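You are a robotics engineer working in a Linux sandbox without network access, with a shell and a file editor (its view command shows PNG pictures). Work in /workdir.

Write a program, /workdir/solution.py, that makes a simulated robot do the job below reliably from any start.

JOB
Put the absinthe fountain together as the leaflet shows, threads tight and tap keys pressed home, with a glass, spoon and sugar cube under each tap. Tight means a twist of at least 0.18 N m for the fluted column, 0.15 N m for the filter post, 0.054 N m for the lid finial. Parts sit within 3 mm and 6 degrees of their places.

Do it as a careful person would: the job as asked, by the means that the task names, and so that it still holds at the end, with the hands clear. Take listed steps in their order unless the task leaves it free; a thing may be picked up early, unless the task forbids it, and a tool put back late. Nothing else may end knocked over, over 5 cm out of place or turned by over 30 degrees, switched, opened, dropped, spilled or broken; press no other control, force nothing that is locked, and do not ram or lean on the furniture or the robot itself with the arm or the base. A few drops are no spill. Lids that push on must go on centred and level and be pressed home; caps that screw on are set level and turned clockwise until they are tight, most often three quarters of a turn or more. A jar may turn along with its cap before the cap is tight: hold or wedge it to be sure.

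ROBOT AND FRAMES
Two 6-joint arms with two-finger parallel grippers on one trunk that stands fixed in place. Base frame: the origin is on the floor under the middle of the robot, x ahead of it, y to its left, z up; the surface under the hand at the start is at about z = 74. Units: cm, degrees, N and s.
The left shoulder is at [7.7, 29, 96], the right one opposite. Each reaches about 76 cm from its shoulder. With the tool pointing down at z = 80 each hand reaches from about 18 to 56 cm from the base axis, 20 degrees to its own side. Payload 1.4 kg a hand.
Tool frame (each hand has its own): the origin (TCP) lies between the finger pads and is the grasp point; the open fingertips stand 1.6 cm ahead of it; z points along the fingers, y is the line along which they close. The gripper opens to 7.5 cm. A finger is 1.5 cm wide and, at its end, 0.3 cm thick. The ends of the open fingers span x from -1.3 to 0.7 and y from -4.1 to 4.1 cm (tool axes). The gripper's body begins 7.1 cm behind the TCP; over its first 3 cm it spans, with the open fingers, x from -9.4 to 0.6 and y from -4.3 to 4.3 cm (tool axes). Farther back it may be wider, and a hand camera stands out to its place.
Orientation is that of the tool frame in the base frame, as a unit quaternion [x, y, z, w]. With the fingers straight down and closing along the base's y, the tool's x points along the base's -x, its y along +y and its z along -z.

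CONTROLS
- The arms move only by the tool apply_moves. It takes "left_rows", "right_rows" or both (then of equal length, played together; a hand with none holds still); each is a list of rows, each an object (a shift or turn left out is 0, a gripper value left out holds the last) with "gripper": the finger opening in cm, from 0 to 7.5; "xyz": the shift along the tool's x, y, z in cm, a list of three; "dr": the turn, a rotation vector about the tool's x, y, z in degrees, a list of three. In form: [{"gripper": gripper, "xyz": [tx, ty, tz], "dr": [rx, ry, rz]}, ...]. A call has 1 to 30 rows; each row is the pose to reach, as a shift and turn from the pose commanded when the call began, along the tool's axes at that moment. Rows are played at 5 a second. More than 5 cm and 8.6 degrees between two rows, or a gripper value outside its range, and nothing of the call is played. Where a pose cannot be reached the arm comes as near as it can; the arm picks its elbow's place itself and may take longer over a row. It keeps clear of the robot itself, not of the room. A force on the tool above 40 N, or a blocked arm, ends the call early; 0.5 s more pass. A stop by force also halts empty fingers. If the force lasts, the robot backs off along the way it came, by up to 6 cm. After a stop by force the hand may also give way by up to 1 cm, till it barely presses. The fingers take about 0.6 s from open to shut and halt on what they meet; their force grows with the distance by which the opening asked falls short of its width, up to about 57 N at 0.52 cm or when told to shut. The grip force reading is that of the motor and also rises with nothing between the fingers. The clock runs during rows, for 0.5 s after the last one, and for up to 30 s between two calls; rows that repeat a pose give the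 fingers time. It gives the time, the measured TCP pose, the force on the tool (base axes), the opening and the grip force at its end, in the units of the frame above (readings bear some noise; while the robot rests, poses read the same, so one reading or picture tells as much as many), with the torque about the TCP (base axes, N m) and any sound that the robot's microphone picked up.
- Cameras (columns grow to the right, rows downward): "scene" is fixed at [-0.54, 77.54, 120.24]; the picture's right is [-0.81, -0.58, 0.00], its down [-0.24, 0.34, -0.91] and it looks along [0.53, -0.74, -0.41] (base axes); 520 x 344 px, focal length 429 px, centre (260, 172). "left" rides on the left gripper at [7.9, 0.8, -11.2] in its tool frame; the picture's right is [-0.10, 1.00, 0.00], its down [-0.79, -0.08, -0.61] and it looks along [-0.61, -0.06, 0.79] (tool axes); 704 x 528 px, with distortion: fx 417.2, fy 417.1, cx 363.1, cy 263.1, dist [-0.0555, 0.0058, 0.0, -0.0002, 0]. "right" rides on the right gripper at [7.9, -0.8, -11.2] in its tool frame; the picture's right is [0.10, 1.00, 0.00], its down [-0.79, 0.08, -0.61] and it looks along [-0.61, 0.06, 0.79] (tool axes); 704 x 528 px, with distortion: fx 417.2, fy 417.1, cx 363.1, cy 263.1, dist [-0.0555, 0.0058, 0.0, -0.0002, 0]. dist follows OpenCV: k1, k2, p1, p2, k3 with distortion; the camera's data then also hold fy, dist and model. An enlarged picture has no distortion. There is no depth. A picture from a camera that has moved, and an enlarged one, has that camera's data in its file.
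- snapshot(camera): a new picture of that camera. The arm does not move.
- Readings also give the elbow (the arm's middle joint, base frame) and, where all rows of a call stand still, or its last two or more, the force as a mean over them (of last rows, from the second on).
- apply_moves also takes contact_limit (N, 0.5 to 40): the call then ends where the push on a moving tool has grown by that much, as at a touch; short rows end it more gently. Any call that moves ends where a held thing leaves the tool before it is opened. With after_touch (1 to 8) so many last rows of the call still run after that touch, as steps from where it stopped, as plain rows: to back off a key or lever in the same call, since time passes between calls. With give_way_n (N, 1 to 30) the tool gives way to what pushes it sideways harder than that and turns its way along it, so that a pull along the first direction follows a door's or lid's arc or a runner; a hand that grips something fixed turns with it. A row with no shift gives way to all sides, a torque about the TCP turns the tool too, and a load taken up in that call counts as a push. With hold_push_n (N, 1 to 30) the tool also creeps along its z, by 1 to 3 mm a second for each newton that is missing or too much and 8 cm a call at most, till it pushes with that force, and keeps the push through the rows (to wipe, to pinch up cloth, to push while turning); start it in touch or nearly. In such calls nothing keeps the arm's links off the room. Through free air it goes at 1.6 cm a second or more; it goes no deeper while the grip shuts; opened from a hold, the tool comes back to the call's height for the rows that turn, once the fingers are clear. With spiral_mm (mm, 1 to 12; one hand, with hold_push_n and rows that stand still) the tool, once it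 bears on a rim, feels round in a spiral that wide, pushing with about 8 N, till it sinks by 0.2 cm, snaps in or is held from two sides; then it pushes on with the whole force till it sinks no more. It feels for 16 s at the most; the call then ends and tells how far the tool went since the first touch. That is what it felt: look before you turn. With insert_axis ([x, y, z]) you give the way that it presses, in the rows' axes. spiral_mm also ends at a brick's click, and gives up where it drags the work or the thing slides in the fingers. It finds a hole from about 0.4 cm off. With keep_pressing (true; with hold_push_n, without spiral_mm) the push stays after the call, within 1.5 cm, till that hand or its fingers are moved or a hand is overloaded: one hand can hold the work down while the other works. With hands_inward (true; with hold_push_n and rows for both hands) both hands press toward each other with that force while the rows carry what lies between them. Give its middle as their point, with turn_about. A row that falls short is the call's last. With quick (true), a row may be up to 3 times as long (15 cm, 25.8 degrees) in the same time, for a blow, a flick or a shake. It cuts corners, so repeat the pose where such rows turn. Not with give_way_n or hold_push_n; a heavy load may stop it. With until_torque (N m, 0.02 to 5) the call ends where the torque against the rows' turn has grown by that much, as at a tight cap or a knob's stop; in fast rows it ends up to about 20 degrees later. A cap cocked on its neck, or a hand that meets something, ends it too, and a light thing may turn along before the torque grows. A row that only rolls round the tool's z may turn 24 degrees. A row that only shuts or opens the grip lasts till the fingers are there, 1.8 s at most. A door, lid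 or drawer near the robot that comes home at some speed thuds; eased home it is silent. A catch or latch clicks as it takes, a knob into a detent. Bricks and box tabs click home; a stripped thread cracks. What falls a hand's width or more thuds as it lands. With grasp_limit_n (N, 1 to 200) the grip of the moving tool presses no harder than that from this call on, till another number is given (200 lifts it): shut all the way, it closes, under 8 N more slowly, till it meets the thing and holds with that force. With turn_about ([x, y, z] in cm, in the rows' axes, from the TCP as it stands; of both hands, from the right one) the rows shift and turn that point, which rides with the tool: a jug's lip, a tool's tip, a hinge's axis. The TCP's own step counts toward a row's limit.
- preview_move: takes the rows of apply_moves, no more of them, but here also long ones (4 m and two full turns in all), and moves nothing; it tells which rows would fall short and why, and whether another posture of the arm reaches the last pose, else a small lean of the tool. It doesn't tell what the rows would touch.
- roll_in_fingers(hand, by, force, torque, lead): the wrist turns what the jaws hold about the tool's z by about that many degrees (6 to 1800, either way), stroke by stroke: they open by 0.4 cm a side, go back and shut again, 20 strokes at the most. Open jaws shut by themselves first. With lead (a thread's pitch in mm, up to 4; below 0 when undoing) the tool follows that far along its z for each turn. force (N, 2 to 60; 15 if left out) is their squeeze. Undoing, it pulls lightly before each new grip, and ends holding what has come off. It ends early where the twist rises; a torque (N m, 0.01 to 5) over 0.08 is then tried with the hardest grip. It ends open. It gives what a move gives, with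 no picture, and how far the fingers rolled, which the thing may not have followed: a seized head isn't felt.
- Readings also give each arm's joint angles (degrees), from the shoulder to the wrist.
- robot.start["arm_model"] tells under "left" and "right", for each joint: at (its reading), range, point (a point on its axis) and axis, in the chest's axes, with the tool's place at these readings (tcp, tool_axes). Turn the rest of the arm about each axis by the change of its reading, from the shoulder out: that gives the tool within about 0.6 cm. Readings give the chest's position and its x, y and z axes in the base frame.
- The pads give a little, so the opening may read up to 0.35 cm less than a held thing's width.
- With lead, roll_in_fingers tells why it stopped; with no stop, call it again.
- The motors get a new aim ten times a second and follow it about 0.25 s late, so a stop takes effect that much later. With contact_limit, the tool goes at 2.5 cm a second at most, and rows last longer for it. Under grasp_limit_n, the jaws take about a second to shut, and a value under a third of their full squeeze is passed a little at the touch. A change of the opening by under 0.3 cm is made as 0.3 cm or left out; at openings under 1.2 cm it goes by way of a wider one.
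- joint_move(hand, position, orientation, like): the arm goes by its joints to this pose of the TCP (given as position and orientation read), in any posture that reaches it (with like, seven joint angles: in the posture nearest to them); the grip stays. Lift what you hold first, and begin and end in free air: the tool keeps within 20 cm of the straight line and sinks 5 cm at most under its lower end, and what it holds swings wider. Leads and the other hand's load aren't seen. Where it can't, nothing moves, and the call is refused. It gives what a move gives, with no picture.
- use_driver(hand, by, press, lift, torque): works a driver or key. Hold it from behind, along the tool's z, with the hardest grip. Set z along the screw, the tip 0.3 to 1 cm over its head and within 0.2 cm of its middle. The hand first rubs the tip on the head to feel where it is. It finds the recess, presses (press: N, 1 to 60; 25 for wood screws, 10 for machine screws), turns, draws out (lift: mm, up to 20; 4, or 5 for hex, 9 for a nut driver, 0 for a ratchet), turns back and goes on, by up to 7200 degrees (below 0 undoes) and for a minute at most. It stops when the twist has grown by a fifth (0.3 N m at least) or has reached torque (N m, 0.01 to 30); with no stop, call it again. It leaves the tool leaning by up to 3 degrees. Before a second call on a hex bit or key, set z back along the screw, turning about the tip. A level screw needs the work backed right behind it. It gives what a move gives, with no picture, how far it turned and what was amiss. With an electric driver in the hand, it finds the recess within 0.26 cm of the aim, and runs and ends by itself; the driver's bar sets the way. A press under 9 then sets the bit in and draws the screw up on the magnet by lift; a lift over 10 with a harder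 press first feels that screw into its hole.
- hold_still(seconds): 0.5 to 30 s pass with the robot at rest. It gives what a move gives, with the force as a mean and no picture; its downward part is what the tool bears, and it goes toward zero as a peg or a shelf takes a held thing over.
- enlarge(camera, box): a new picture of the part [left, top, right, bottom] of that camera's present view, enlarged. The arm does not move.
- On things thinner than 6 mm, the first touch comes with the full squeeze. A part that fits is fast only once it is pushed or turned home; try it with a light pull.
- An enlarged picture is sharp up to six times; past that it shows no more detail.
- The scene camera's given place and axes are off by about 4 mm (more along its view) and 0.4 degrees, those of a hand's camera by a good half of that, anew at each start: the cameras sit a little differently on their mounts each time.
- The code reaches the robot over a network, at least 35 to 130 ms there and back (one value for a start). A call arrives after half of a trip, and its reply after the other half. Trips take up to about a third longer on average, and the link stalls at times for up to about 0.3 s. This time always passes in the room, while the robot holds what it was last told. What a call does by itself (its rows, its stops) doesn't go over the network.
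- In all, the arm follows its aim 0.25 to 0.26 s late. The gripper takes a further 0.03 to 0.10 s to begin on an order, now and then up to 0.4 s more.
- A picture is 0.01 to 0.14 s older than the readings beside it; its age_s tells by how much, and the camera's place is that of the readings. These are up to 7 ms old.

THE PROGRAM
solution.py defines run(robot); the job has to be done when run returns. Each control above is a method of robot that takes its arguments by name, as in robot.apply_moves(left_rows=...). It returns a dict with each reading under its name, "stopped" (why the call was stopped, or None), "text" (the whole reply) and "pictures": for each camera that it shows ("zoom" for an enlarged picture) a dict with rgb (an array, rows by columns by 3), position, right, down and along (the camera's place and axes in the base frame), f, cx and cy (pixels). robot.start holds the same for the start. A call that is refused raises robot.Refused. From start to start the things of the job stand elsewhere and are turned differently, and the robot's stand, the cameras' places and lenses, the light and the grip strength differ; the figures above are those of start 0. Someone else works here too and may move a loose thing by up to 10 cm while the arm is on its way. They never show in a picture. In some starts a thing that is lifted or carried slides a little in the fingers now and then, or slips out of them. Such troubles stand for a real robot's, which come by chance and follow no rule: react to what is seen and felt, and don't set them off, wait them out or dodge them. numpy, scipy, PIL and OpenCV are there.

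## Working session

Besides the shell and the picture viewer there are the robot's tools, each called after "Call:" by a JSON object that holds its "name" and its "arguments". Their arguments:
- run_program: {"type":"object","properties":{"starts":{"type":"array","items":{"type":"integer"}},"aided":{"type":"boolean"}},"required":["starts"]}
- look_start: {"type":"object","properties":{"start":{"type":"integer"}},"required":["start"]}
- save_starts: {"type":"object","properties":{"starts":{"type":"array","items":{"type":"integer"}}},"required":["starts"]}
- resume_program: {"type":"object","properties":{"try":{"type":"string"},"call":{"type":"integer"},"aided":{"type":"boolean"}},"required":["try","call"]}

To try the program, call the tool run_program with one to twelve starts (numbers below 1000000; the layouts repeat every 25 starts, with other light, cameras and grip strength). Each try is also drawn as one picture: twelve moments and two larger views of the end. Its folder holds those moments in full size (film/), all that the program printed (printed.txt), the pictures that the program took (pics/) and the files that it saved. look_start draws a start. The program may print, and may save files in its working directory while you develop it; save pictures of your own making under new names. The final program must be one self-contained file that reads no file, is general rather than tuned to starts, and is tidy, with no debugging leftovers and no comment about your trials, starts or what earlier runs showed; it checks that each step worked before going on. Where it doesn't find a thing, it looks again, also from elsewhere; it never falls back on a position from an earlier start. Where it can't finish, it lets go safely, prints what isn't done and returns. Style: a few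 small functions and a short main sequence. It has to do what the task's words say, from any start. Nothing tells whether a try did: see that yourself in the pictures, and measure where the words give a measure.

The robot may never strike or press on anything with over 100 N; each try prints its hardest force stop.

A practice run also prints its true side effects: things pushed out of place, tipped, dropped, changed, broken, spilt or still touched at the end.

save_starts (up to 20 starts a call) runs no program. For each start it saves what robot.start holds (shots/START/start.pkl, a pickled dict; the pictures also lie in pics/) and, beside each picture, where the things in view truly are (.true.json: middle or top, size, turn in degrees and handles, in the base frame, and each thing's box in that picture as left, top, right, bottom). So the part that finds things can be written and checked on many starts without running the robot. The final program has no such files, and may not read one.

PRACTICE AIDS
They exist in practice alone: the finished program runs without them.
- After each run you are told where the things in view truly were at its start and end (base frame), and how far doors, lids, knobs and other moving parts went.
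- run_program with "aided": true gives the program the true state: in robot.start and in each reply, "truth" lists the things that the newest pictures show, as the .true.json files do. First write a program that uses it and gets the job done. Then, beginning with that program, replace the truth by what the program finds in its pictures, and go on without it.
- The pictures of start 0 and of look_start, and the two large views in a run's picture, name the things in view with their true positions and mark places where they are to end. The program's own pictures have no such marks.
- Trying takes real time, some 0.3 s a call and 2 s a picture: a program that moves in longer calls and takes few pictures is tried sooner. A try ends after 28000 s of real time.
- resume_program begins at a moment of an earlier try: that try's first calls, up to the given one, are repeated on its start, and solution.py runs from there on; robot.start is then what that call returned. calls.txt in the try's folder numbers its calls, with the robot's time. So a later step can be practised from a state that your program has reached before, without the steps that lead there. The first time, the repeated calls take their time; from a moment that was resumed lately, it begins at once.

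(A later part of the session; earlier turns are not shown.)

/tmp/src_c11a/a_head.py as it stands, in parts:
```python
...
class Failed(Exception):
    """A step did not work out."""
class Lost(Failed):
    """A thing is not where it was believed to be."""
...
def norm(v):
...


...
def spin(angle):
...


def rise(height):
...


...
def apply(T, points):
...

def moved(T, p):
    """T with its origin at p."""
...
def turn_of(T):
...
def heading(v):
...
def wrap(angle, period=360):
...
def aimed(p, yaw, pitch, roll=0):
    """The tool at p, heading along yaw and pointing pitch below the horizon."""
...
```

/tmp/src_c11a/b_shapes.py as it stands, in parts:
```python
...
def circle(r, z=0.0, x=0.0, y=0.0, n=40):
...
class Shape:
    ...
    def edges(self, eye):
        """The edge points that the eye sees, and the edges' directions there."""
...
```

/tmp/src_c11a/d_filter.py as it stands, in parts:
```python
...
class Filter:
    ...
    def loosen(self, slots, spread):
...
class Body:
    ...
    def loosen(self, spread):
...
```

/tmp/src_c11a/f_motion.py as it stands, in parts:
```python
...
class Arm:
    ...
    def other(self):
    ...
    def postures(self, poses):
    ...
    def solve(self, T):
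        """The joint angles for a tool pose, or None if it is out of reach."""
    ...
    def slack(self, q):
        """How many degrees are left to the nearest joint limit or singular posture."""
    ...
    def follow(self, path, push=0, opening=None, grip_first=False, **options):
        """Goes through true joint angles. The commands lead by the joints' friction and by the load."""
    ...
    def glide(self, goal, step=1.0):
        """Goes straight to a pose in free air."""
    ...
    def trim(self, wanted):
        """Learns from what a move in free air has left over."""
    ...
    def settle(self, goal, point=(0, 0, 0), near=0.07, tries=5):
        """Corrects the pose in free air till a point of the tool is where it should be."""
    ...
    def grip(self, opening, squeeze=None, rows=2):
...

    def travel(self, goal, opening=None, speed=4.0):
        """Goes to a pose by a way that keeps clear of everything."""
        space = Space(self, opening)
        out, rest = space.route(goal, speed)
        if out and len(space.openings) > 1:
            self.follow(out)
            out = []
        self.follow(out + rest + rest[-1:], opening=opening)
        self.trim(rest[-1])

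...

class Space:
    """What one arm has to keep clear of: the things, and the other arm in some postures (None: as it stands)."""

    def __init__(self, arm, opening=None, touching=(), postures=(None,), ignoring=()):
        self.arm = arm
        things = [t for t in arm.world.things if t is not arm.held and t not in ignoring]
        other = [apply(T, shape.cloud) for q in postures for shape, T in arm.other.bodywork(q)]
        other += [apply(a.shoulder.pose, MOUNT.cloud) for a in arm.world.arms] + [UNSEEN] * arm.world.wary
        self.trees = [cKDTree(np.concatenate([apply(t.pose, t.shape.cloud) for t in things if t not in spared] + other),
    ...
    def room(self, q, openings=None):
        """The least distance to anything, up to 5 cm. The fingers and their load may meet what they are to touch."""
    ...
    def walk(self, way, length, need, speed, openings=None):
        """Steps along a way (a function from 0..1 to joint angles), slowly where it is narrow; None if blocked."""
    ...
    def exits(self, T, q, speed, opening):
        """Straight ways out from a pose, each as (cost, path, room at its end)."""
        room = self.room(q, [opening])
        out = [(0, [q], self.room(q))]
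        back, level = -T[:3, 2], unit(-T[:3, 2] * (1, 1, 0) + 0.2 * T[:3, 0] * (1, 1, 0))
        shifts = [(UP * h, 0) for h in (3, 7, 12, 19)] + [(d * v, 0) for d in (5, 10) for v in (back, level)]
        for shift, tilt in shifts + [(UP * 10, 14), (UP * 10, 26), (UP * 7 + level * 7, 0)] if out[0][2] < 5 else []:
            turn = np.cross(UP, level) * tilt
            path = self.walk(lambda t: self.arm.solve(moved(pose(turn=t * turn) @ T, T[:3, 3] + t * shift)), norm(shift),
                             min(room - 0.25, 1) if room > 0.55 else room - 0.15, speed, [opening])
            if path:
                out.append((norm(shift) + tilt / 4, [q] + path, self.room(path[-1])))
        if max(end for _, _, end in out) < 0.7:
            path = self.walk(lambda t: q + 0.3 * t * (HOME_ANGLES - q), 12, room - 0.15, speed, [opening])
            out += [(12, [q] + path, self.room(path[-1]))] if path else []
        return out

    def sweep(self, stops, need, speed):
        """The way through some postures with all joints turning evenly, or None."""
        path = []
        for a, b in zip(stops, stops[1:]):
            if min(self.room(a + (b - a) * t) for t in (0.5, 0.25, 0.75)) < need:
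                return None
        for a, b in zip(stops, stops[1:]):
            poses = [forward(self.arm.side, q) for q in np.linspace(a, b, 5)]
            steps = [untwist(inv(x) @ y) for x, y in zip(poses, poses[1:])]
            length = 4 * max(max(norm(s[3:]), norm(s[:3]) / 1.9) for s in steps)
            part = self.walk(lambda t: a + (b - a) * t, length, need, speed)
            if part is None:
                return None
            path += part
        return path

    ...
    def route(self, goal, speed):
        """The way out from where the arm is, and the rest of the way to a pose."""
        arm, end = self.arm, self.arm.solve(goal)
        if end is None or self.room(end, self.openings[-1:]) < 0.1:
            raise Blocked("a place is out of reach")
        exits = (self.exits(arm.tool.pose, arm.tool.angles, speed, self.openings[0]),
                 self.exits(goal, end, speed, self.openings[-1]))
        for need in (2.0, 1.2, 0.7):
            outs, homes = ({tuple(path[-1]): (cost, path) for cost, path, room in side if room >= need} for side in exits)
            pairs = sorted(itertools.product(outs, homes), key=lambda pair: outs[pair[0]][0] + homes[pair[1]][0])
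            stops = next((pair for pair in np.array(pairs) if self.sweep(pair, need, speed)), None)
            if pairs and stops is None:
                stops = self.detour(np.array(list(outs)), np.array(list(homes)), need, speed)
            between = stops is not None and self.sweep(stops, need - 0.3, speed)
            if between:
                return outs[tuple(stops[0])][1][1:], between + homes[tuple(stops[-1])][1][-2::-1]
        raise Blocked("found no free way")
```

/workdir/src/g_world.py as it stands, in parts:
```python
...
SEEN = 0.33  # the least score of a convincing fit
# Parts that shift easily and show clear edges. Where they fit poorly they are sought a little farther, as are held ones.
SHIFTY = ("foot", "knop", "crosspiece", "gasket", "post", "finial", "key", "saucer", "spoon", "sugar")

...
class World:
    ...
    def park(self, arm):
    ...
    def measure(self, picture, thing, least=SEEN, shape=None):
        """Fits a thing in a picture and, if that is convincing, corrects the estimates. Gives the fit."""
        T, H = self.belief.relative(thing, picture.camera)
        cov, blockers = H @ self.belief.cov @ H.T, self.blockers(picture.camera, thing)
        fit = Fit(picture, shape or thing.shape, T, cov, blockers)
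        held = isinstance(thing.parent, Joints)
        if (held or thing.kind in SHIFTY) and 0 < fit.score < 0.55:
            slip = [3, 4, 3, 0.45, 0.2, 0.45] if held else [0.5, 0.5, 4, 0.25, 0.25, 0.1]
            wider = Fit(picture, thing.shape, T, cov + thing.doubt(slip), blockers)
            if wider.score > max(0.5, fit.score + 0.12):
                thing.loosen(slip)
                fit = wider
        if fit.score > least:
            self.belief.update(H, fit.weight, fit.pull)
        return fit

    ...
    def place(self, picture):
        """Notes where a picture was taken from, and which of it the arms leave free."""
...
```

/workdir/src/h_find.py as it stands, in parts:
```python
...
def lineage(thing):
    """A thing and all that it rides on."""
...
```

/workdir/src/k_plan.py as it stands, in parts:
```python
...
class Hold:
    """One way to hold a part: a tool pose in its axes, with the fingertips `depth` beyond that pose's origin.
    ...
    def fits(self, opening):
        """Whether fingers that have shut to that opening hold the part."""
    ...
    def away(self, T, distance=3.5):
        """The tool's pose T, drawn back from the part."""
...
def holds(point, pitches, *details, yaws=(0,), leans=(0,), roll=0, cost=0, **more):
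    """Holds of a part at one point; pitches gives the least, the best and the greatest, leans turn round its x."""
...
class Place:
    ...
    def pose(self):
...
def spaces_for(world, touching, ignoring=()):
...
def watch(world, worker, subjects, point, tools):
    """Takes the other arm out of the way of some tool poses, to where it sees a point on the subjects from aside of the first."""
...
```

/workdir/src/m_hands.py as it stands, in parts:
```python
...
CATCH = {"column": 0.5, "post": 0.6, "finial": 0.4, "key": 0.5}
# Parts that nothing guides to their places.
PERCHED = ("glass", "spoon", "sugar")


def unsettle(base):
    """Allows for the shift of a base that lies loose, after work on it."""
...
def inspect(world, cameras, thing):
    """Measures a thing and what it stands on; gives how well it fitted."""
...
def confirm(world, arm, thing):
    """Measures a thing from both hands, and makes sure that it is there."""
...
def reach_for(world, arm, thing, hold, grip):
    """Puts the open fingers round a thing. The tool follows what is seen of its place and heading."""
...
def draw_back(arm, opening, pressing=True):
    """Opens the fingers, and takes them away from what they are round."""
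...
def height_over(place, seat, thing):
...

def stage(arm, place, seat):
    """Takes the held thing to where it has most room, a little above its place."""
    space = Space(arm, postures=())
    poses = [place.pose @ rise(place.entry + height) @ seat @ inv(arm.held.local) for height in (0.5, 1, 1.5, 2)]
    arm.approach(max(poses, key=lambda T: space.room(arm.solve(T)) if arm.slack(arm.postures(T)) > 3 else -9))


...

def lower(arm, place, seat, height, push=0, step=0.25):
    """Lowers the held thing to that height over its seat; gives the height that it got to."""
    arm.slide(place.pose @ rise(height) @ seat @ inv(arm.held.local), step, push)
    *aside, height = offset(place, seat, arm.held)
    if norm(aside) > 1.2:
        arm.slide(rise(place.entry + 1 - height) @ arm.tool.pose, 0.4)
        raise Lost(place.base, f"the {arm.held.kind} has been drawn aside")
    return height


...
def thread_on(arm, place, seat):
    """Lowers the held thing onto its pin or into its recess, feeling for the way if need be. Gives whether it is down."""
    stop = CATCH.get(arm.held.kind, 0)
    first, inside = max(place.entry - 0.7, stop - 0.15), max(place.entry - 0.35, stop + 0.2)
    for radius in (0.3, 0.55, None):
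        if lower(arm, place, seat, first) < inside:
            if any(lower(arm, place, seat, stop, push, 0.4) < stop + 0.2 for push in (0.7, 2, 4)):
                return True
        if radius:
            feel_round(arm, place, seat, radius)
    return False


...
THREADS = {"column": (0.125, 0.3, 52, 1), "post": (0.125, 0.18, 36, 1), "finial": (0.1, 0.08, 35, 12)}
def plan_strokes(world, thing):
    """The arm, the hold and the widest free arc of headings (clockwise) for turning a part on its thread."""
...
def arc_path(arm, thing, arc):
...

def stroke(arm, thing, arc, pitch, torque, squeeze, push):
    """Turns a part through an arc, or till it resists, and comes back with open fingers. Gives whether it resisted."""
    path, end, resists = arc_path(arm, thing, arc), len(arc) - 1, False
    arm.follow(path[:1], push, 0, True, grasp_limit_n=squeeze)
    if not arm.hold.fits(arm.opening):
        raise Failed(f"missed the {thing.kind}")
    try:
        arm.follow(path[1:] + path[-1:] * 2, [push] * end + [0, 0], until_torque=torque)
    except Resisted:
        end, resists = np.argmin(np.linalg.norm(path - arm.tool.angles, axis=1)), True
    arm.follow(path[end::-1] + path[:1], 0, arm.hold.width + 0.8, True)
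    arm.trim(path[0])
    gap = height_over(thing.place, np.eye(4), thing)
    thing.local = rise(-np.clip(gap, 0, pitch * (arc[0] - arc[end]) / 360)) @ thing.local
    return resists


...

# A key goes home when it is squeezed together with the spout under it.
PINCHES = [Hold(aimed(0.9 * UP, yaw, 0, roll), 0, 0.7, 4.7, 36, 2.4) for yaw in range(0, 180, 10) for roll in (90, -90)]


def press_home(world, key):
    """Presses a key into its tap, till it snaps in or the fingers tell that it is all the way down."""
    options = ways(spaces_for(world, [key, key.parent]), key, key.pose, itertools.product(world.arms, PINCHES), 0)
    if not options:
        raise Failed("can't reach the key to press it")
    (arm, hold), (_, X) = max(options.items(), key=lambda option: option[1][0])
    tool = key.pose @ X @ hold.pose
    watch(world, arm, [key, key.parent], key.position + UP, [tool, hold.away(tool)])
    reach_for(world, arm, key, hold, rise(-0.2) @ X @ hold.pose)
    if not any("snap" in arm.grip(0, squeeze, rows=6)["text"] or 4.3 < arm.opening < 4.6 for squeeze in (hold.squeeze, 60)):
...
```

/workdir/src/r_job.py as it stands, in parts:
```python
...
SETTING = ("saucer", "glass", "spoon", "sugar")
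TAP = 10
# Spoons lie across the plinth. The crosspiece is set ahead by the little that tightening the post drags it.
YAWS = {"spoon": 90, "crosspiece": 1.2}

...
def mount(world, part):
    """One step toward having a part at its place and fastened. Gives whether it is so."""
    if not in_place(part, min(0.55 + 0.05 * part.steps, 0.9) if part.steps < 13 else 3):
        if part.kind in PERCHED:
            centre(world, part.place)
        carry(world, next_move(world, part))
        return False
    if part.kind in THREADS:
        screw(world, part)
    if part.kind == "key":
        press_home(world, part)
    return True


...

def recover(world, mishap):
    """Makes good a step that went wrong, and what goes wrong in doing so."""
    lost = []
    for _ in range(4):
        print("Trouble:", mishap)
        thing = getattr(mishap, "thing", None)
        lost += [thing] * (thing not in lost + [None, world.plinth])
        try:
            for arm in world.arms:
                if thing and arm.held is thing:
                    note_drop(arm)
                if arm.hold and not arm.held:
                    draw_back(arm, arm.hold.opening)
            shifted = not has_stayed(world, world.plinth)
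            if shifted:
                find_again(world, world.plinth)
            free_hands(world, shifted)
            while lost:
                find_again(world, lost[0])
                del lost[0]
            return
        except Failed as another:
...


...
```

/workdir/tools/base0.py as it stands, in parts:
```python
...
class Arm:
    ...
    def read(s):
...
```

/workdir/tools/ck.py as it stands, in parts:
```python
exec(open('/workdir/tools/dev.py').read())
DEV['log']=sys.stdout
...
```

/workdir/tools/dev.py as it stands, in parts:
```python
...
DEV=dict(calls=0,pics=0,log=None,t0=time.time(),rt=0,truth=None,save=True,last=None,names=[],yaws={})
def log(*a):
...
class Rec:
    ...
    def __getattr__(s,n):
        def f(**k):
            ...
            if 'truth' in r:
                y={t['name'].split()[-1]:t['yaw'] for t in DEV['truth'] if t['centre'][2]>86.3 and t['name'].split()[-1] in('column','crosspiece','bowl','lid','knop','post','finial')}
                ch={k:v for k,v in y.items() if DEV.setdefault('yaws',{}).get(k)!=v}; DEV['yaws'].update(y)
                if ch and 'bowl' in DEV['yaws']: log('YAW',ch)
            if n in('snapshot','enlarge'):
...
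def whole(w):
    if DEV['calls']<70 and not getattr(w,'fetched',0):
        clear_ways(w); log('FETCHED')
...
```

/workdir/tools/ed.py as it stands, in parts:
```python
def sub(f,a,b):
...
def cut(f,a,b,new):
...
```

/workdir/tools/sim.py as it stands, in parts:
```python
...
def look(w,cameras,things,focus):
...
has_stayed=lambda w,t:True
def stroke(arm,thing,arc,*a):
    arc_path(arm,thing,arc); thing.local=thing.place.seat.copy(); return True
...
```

```bash
cd /workdir; cp -r src /tmp/src_c12a; python3 - <<'E'
exec(open('/workdir/tools/ed.py').read())
# dev harness
sub('tools/dev.py',"if DEV['calls']<70 and not getattr(w,'fetched',0):","if not getattr(w,'fetched',0):")
sub('tools/dev.py',"if t['centre'][2]>86.3 and t['name'].split()[-1] in('column','crosspiece','bowl','lid','knop','post','finial')}","if t['centre'][2]>86.3 and t['name'].split()[-1] in('column','crosspiece','lid','post','finial') or 'plinth' in t['name']}")
sub('tools/dev.py',"if ch and 'bowl' in DEV['yaws']: log('YAW',ch)","if ch: log('YAW',ch)\n            if 'until_torque' in k: log('TORQUE',[(a,r[a+'_torque'][2]) for a in('left','right') if a+'_rows' in k],r['stopped'])")
# wide refit
sub('src/g_world.py','''        held = isinstance(thing.parent, Joints)
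        if (held or thing.kind in SHIFTY) and 0 < fit.score < 0.55:''','''        held = isinstance(thing.parent, Joints) and (thing.parent is picture.camera.parent or not thing.shape.clear)
        if (held or thing.kind in SHIFTY) and 0 < fit.score < 0.55:''')
sub('src/g_world.py','''# Parts that shift easily and show clear edges. Where they fit poorly they are sought a little farther, as are held ones.''',
'''# Parts that shift easily and show clear edges. Where they fit poorly they are sought a little farther, as are held ones
# (those of glass only by the hand that holds them, since light bent in them makes false edges).''')
# motion
cut('src/f_motion.py','    def travel(self, goal, opening=None, speed=4.0):','class Space:','''    def travel(self, goal, opening=None, whole=True):
        """Goes to a pose by a way that keeps clear of everything; if not the whole way, then up to its narrow end."""
        space = Space(self, opening)
        out, rest, home = space.route(goal, 4.0)
        if out and len(space.openings) > 1:
            self.follow(out)
            out = []
        rest += home * whole
        self.follow(out + rest + rest[-1:], opening=opening)
        self.trim(rest[-1])

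    def approach(self, *way):
        """Travels to a pose. If need be, the other arm makes way for a while."""
        try:
            self.travel(*way)
        except Blocked:
            post = self.other.tool.pose
            self.world.park(self.other)
            self.travel(*way)
            with contextlib.suppress(Blocked):
                self.other.travel(post)


''')
cut('src/f_motion.py','''        if max(end for _, _, end in out) < 0.7:''','    def sweep(','''        if max(end for _, _, end in out) < 0.7:
            ways = [lambda t, v=v: self.arm.solve(moved(T, T[:3, 3] + t * v)) for v in circle(6, 2, n=8)[:-1]]
            for way in ways + [lambda t: q + 0.3 * t * (HOME_ANGLES - q)]:
                path = self.walk(way, 12, room - 0.15, speed, [opening])
                out += [(12, [q] + path, self.room(path[-1]))] if path else []
        return out

''')
sub('src/f_motion.py','"""The way out from where the arm is, and the rest of the way to a pose."""','"""The way to a pose in three parts: out from where the arm is, through the open, and in to the pose."""')
sub('src/f_motion.py',"between + homes[tuple(stops[-1])][1][-2::-1]","between, homes[tuple(stops[-1])][1][-2::-1]")
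# hands
cut('src/m_hands.py','def stage(','def lower(','''def stage(world, arm, place, seat):
    """Takes the held thing to where it has most room, a little above its place.

    What goes near a glass is checked for a slide in the fingers before the way gets narrow.
    """
    for whole in (False, True) if arm.held.kind in PERCHED else (True,):
        space = Space(arm, postures=())
        poses = [place.pose @ rise(place.entry + height) @ seat @ inv(arm.held.local) for height in (0.5, 1, 1.5, 2)]
        arm.approach(max(poses, key=lambda T: space.room(arm.solve(T)) if arm.slack(arm.postures(T)) > 3 else -9), None, whole)
        if not whole:
            inspect(world, [arm.camera], arm.held)


def align(world, arm, place, seat, height, near):
    """Brings the held thing to that height over its seat."""
    thing, base, cameras = arm.held, place.base, [arm.camera, arm.other.camera, world.scene]
    subjects = lineage(base)[1 if thing.kind == "sugar" else 0::-1] + [thing]
    radius = 3.3 if thing.kind in PERCHED else np.clip(thing.shape.cloud[:, 1].max(), 1.6, 5)
    for _ in range(5):
        top = height_over(place, seat, thing) + 1.8
        focus = apply(place.pose, np.r_[circle(radius, top, n=12), circle(radius, place.entry - 1.5, n=12)])
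        scores = world.look(cameras, subjects, focus)
        if scores[base] < 0.5 and world.scene in cameras:
            if not has_stayed(world, world.plinth):
                raise Lost(world.plinth, "the fountain has been moved")
            if scores[base] < SEEN and base.kind in SETTING:
                confirm(world, arm, base)
        if scores[thing] < SEEN + 0.05 * (not thing.shape.clear):
            thing.loosen([6, 6, 6, 0.4, 0.1, 0.4])
            continue
        above, cameras = place.pose @ rise(height) @ seat, cameras[:2]
        miss = apply(inv(above), thing.position)
        if norm(miss[:2]) < near and abs(miss[2]) < 0.2 and norm(turn_of(inv(above) @ thing.pose)) < 1.2:
            return
        arm.settle(above @ inv(thing.local), thing.local[:3, 3], near * 0.7)


''')
sub('src/m_hands.py',"    stage(arm, place, seat)\n","    stage(world, arm, place, seat)\n")
sub('src/m_hands.py','''    for radius in (0.3, 0.55, None):
        if lower(arm, place, seat, first) < inside:
            if any(lower(arm, place, seat, stop, push, 0.4) < stop + 0.2 for push in (0.7, 2, 4)):
                return True
''','''    down = stop + 0.2, stop + 0.2, stop + 0.2 if stop else np.clip(0.42 * place.entry, 0.2, 0.8)
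    for radius in (0.3, 0.55, None):
        if lower(arm, place, seat, first) < inside:
            if any(lower(arm, place, seat, stop, push, 0.4) < height for push, height in zip((0.7, 2, 4), down)):
                return True
''')
# screwing
cut('src/m_hands.py','def stroke(','# A key goes home','''def stroke(arm, thing, arc, step, pitch, torque, squeeze, push):
    """Turns a part through an arc, or till it resists, and comes back with open fingers. Gives whether it resisted."""
    path, end, resists = arc_path(arm, thing, arc), len(arc) - 1, False
    ahead = arc_path(arm, thing, np.arange(arc[-1], arc[0], step)[::-1])
    arm.follow(path[:1], push, 0, True, grasp_limit_n=squeeze)
    if not arm.hold.fits(arm.opening):
        raise Failed(f"missed the {thing.kind}")
    try:
        arm.follow(ahead + path[-1:] * 2, [push] * len(ahead) + [0, 0], until_torque=torque)
    except Resisted:
        end, resists = np.argmin(np.linalg.norm(path - arm.tool.angles, axis=1)), True
    arm.follow(path[end::-1] + path[:1], 0, arm.hold.width + 0.8, True)
    arm.trim(path[0])
    gap = height_over(thing.place, np.eye(4), thing)
    thing.local = rise(-np.clip(gap, 0, pitch * (arc[0] - arc[end]) / 360)) @ thing.local
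    return resists


def screw(world, thing):
    """Turns a part till it has gone all the way down and twice resists with more than the twist that makes it tight.

    The upper parts go slowly at the end, so that they don't take the crosspiece round with them.
    """
    (pitch, torque, squeeze, push), place, gentle = THREADS[thing.kind], thing.place, thing.kind != "column"
    arm, hold, arc = plan_strokes(world, thing)
    tools = [thing.pose @ spin(turn) @ hold.pose for turn in np.roll(np.linspace(arc[0], arc[-1], 5), 3)]
    watch(world, arm, [thing, place.base], thing.position, tools + [hold.away(T) for T in tools])
    reach_for(world, arm, thing, hold, spin(arc[len(arc) // 2]) @ hold.pose)
    arm.follow(arc_path(arm, thing, arc[len(arc) // 2::-1]), 0, hold.width + 0.8, True)
    gap, stops = height_over(place, np.eye(4), thing), 0
    for _ in range(int(2.5 * CATCH[thing.kind] / pitch) + 5):
        count, step = 1 + (299 if gap > 0.05 else 120) // (arc[0] - arc[-1]), 3 if gentle and gap < 0.22 else 6
        resists = any(stroke(arm, thing, arc, step, pitch, torque, squeeze, push) for _ in range(count))
        thing.put(place.base, rise(height_over(place, np.eye(4), thing)) @ place.seat, [0.3, 0.3, 0, 0.03, 0.03, 0.1])
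        unsettle(place.base)
        inspect(world, [arm.other.camera, arm.camera], thing)
        before, gap = gap, height_over(place, np.eye(4), thing)
        stops = (stops + resists) * (gap < 0.25)
        if stops > 1 or resists and stops and stroke(arm, thing, arc[:5], 1 if gentle else 6, pitch, torque, squeeze, push):
            arm.follow(arc_path(arm, thing, arc[:len(arc) // 2 + 1]))
            return draw_back(arm, arm.opening)
        if before - gap < 0.4 * pitch:
            squeeze, push = min(1.15 * squeeze, 60), min(1.15 * push, 16)
    raise Failed(f"the {thing.kind} does not come tight")


def reach_round(world, thing, choices):
    """Puts a hand round a mounted part in the best of some holds, while the other one watches. Gives the arm."""
    options = ways(spaces_for(world, [thing, thing.parent]), thing, thing.pose, itertools.product(world.arms, choices), 0)
    if not options:
        raise Failed(f"can't reach the {thing.kind}")
    (arm, hold), (_, X) = max(options.items(), key=lambda option: option[1][0])
    tool = thing.pose @ X @ hold.pose
    watch(world, arm, [thing, thing.parent], tool[:3, 3], [tool, hold.away(tool)])
    reach_for(world, arm, thing, hold, X @ hold.pose)
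    return arm


TAP_HOLDS = holds((TAP, 0, 2.5), (0, 36, 66), 0.5, 1.7, 12, yaws=range(150, 211, 15))


def skew(world, crosspiece, spread):
    """How far the crosspiece is seen to be turned from its place."""
    crosspiece.loosen([0, 0, spread, 0, 0, 0])
    inspect(world, world.cameras, crosspiece)
    return wrap(heading((inv(crosspiece.place.pose) @ crosspiece.pose)[:3, 0]), 180)


def square_up(world, crosspiece):
    """Turns the crosspiece back by one of its taps, if work on the parts above has taken it round."""
    if abs(skew(world, crosspiece, 4)) < 1.5:
        return
    arm = reach_round(world, crosspiece, TAP_HOLDS)
    arm.grip(0, arm.hold.squeeze)
    for _ in range(4):
        turn = skew(world, crosspiece, 1.5)
        if abs(turn) < 0.7:
            break
        arm.glide(crosspiece.pose @ spin(-turn) @ inv(crosspiece.pose) @ arm.tool.pose, 0.25)
        crosspiece.local = crosspiece.local @ spin(-turn)
    draw_back(arm, arm.hold.opening)


''')
cut('src/m_hands.py','# A key goes home',None,'''# A key goes home when it is squeezed together with the spout under it.
PINCHES = [Hold(aimed(0.7 * UP, yaw, 0, roll), 0, 0.7, 4.7, 36, 2.4) for yaw in range(0, 180, 10) for roll in (90, -90)]


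def press_home(world, key):
    """Presses a key into its tap, till it snaps in or the fingers tell that it is all the way down."""
    arm = reach_round(world, key, PINCHES)
    if not any("snap" in arm.grip(0, squeeze, rows=6)["text"] or 4.3 < arm.opening < 4.6 for squeeze in (arm.hold.squeeze, 60)):
        raise Failed("the key does not go home")
    draw_back(arm, arm.hold.opening)
    key.put(key.parent, key.place.seat, [0.3, 0.3, 3, 0.03, 0.03, 0.15])
    confirm(world, arm, key)
''')
sub('src/m_hands.py','PERCHED = ("glass", "spoon", "sugar")\n','PERCHED = ("glass", "spoon", "sugar")\nTAP = 10  # from the column\n')
sub('src/r_job.py','TAP = 10\n','')
sub('src/r_job.py','"crosspiece": 1.2}','"crosspiece": 0.8}')
sub('src/r_job.py','''    if part.kind in THREADS:
        screw''','''    if part.kind == "post" and part.mishaps < 4:
        square_up(world, next(t for t in world.parts if t.kind == "crosspiece"))
    if part.kind in THREADS:
        screw''')
sub('src/r_job.py','''                if arm.hold and not arm.held:
                    draw_back(arm, arm.hold.opening)
            shifted''','''                if arm.hold and not arm.held:
                    let_go(arm)
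            shifted''')
sub('src/r_job.py','''def recover(world, mishap):''','''def let_go(arm):
    """Opens the empty fingers, and draws them back if there is room behind them."""
    behind = arm.solve(arm.hold.away(arm.tool.pose))
    if behind is not None and Space(arm, touching=arm.world.parts).room(behind) > 0.3:
        return draw_back(arm, arm.hold.opening)
    arm.grip(arm.hold.opening)
    arm.hold = None


def recover(world, mishap):''')
E
grep -n "speed" src/*.py | grep -v "Space\|def \|walk\|sweep\|exits\|detour" ; grep -n "travel(" src/*.py | wc -l; grep -n "def circle" -A4 src/b_shapes.py; sed -i 's/def stroke(arm,thing,arc,\*a):/def stroke(arm,thing,arc,*a):/' tools/sim.py; grep -n "route" tools/*.py | cut -c1-120
```

```text
src/f_motion.py:234:            step = np.clip(0.8 * room, 0.6, min(speed, step + 0.25 * speed, 0.7 + 0.5 * length * (1 - t)))
src/f_motion.py:246:                             min(room - 0.25, 1) if room > 0.55 else room - 0.15, speed, [opening])
8
11:def circle(r, z=0.0, x=0.0, y=0.0, n=40):
12-    a = np.linspace(0, 2 * np.pi, n + 1)
13-    return np.c_[x + r * np.cos(a), y + r * np.sin(a), np.full(n + 1, z)]
14-
15-
tools/fake.py:1:# offline stand-ins: arms jump along planned routes, nothing is measured
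tools/fake.py:8:    try: out,rest=sp.route(goal,speed)
```

```bash
cd /workdir; ls; wc -l src/*.py; free -m
```

```text
## Context 12
045 = 4,14,15,19,26,35 + stress (tools/trace_s.py: emulated drops by start number) 25,27,28,30,32,34. Steady memory ~100-150 MB after malloc_trim, peak 450.
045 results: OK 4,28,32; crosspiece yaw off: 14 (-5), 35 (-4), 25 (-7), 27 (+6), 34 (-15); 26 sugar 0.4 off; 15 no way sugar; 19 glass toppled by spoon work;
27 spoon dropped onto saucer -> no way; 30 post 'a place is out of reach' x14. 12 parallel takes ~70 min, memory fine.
pics
runs
shots
solution.py
src
start0
tmp
tools
   123 src/a_head.py
   216 src/b_shapes.py
   104 src/c_arm.py
   137 src/d_filter.py
   129 src/e_vision.py
   307 src/f_motion.py
   184 src/g_world.py
   344 src/h_find.py
   255 src/k_plan.py
   364 src/m_hands.py
   192 src/r_job.py
  2355 total
               total        used        free      shared  buff/cache   available
Mem:            3984         399        3491          13         386        3584
Swap:              0           0           0
```

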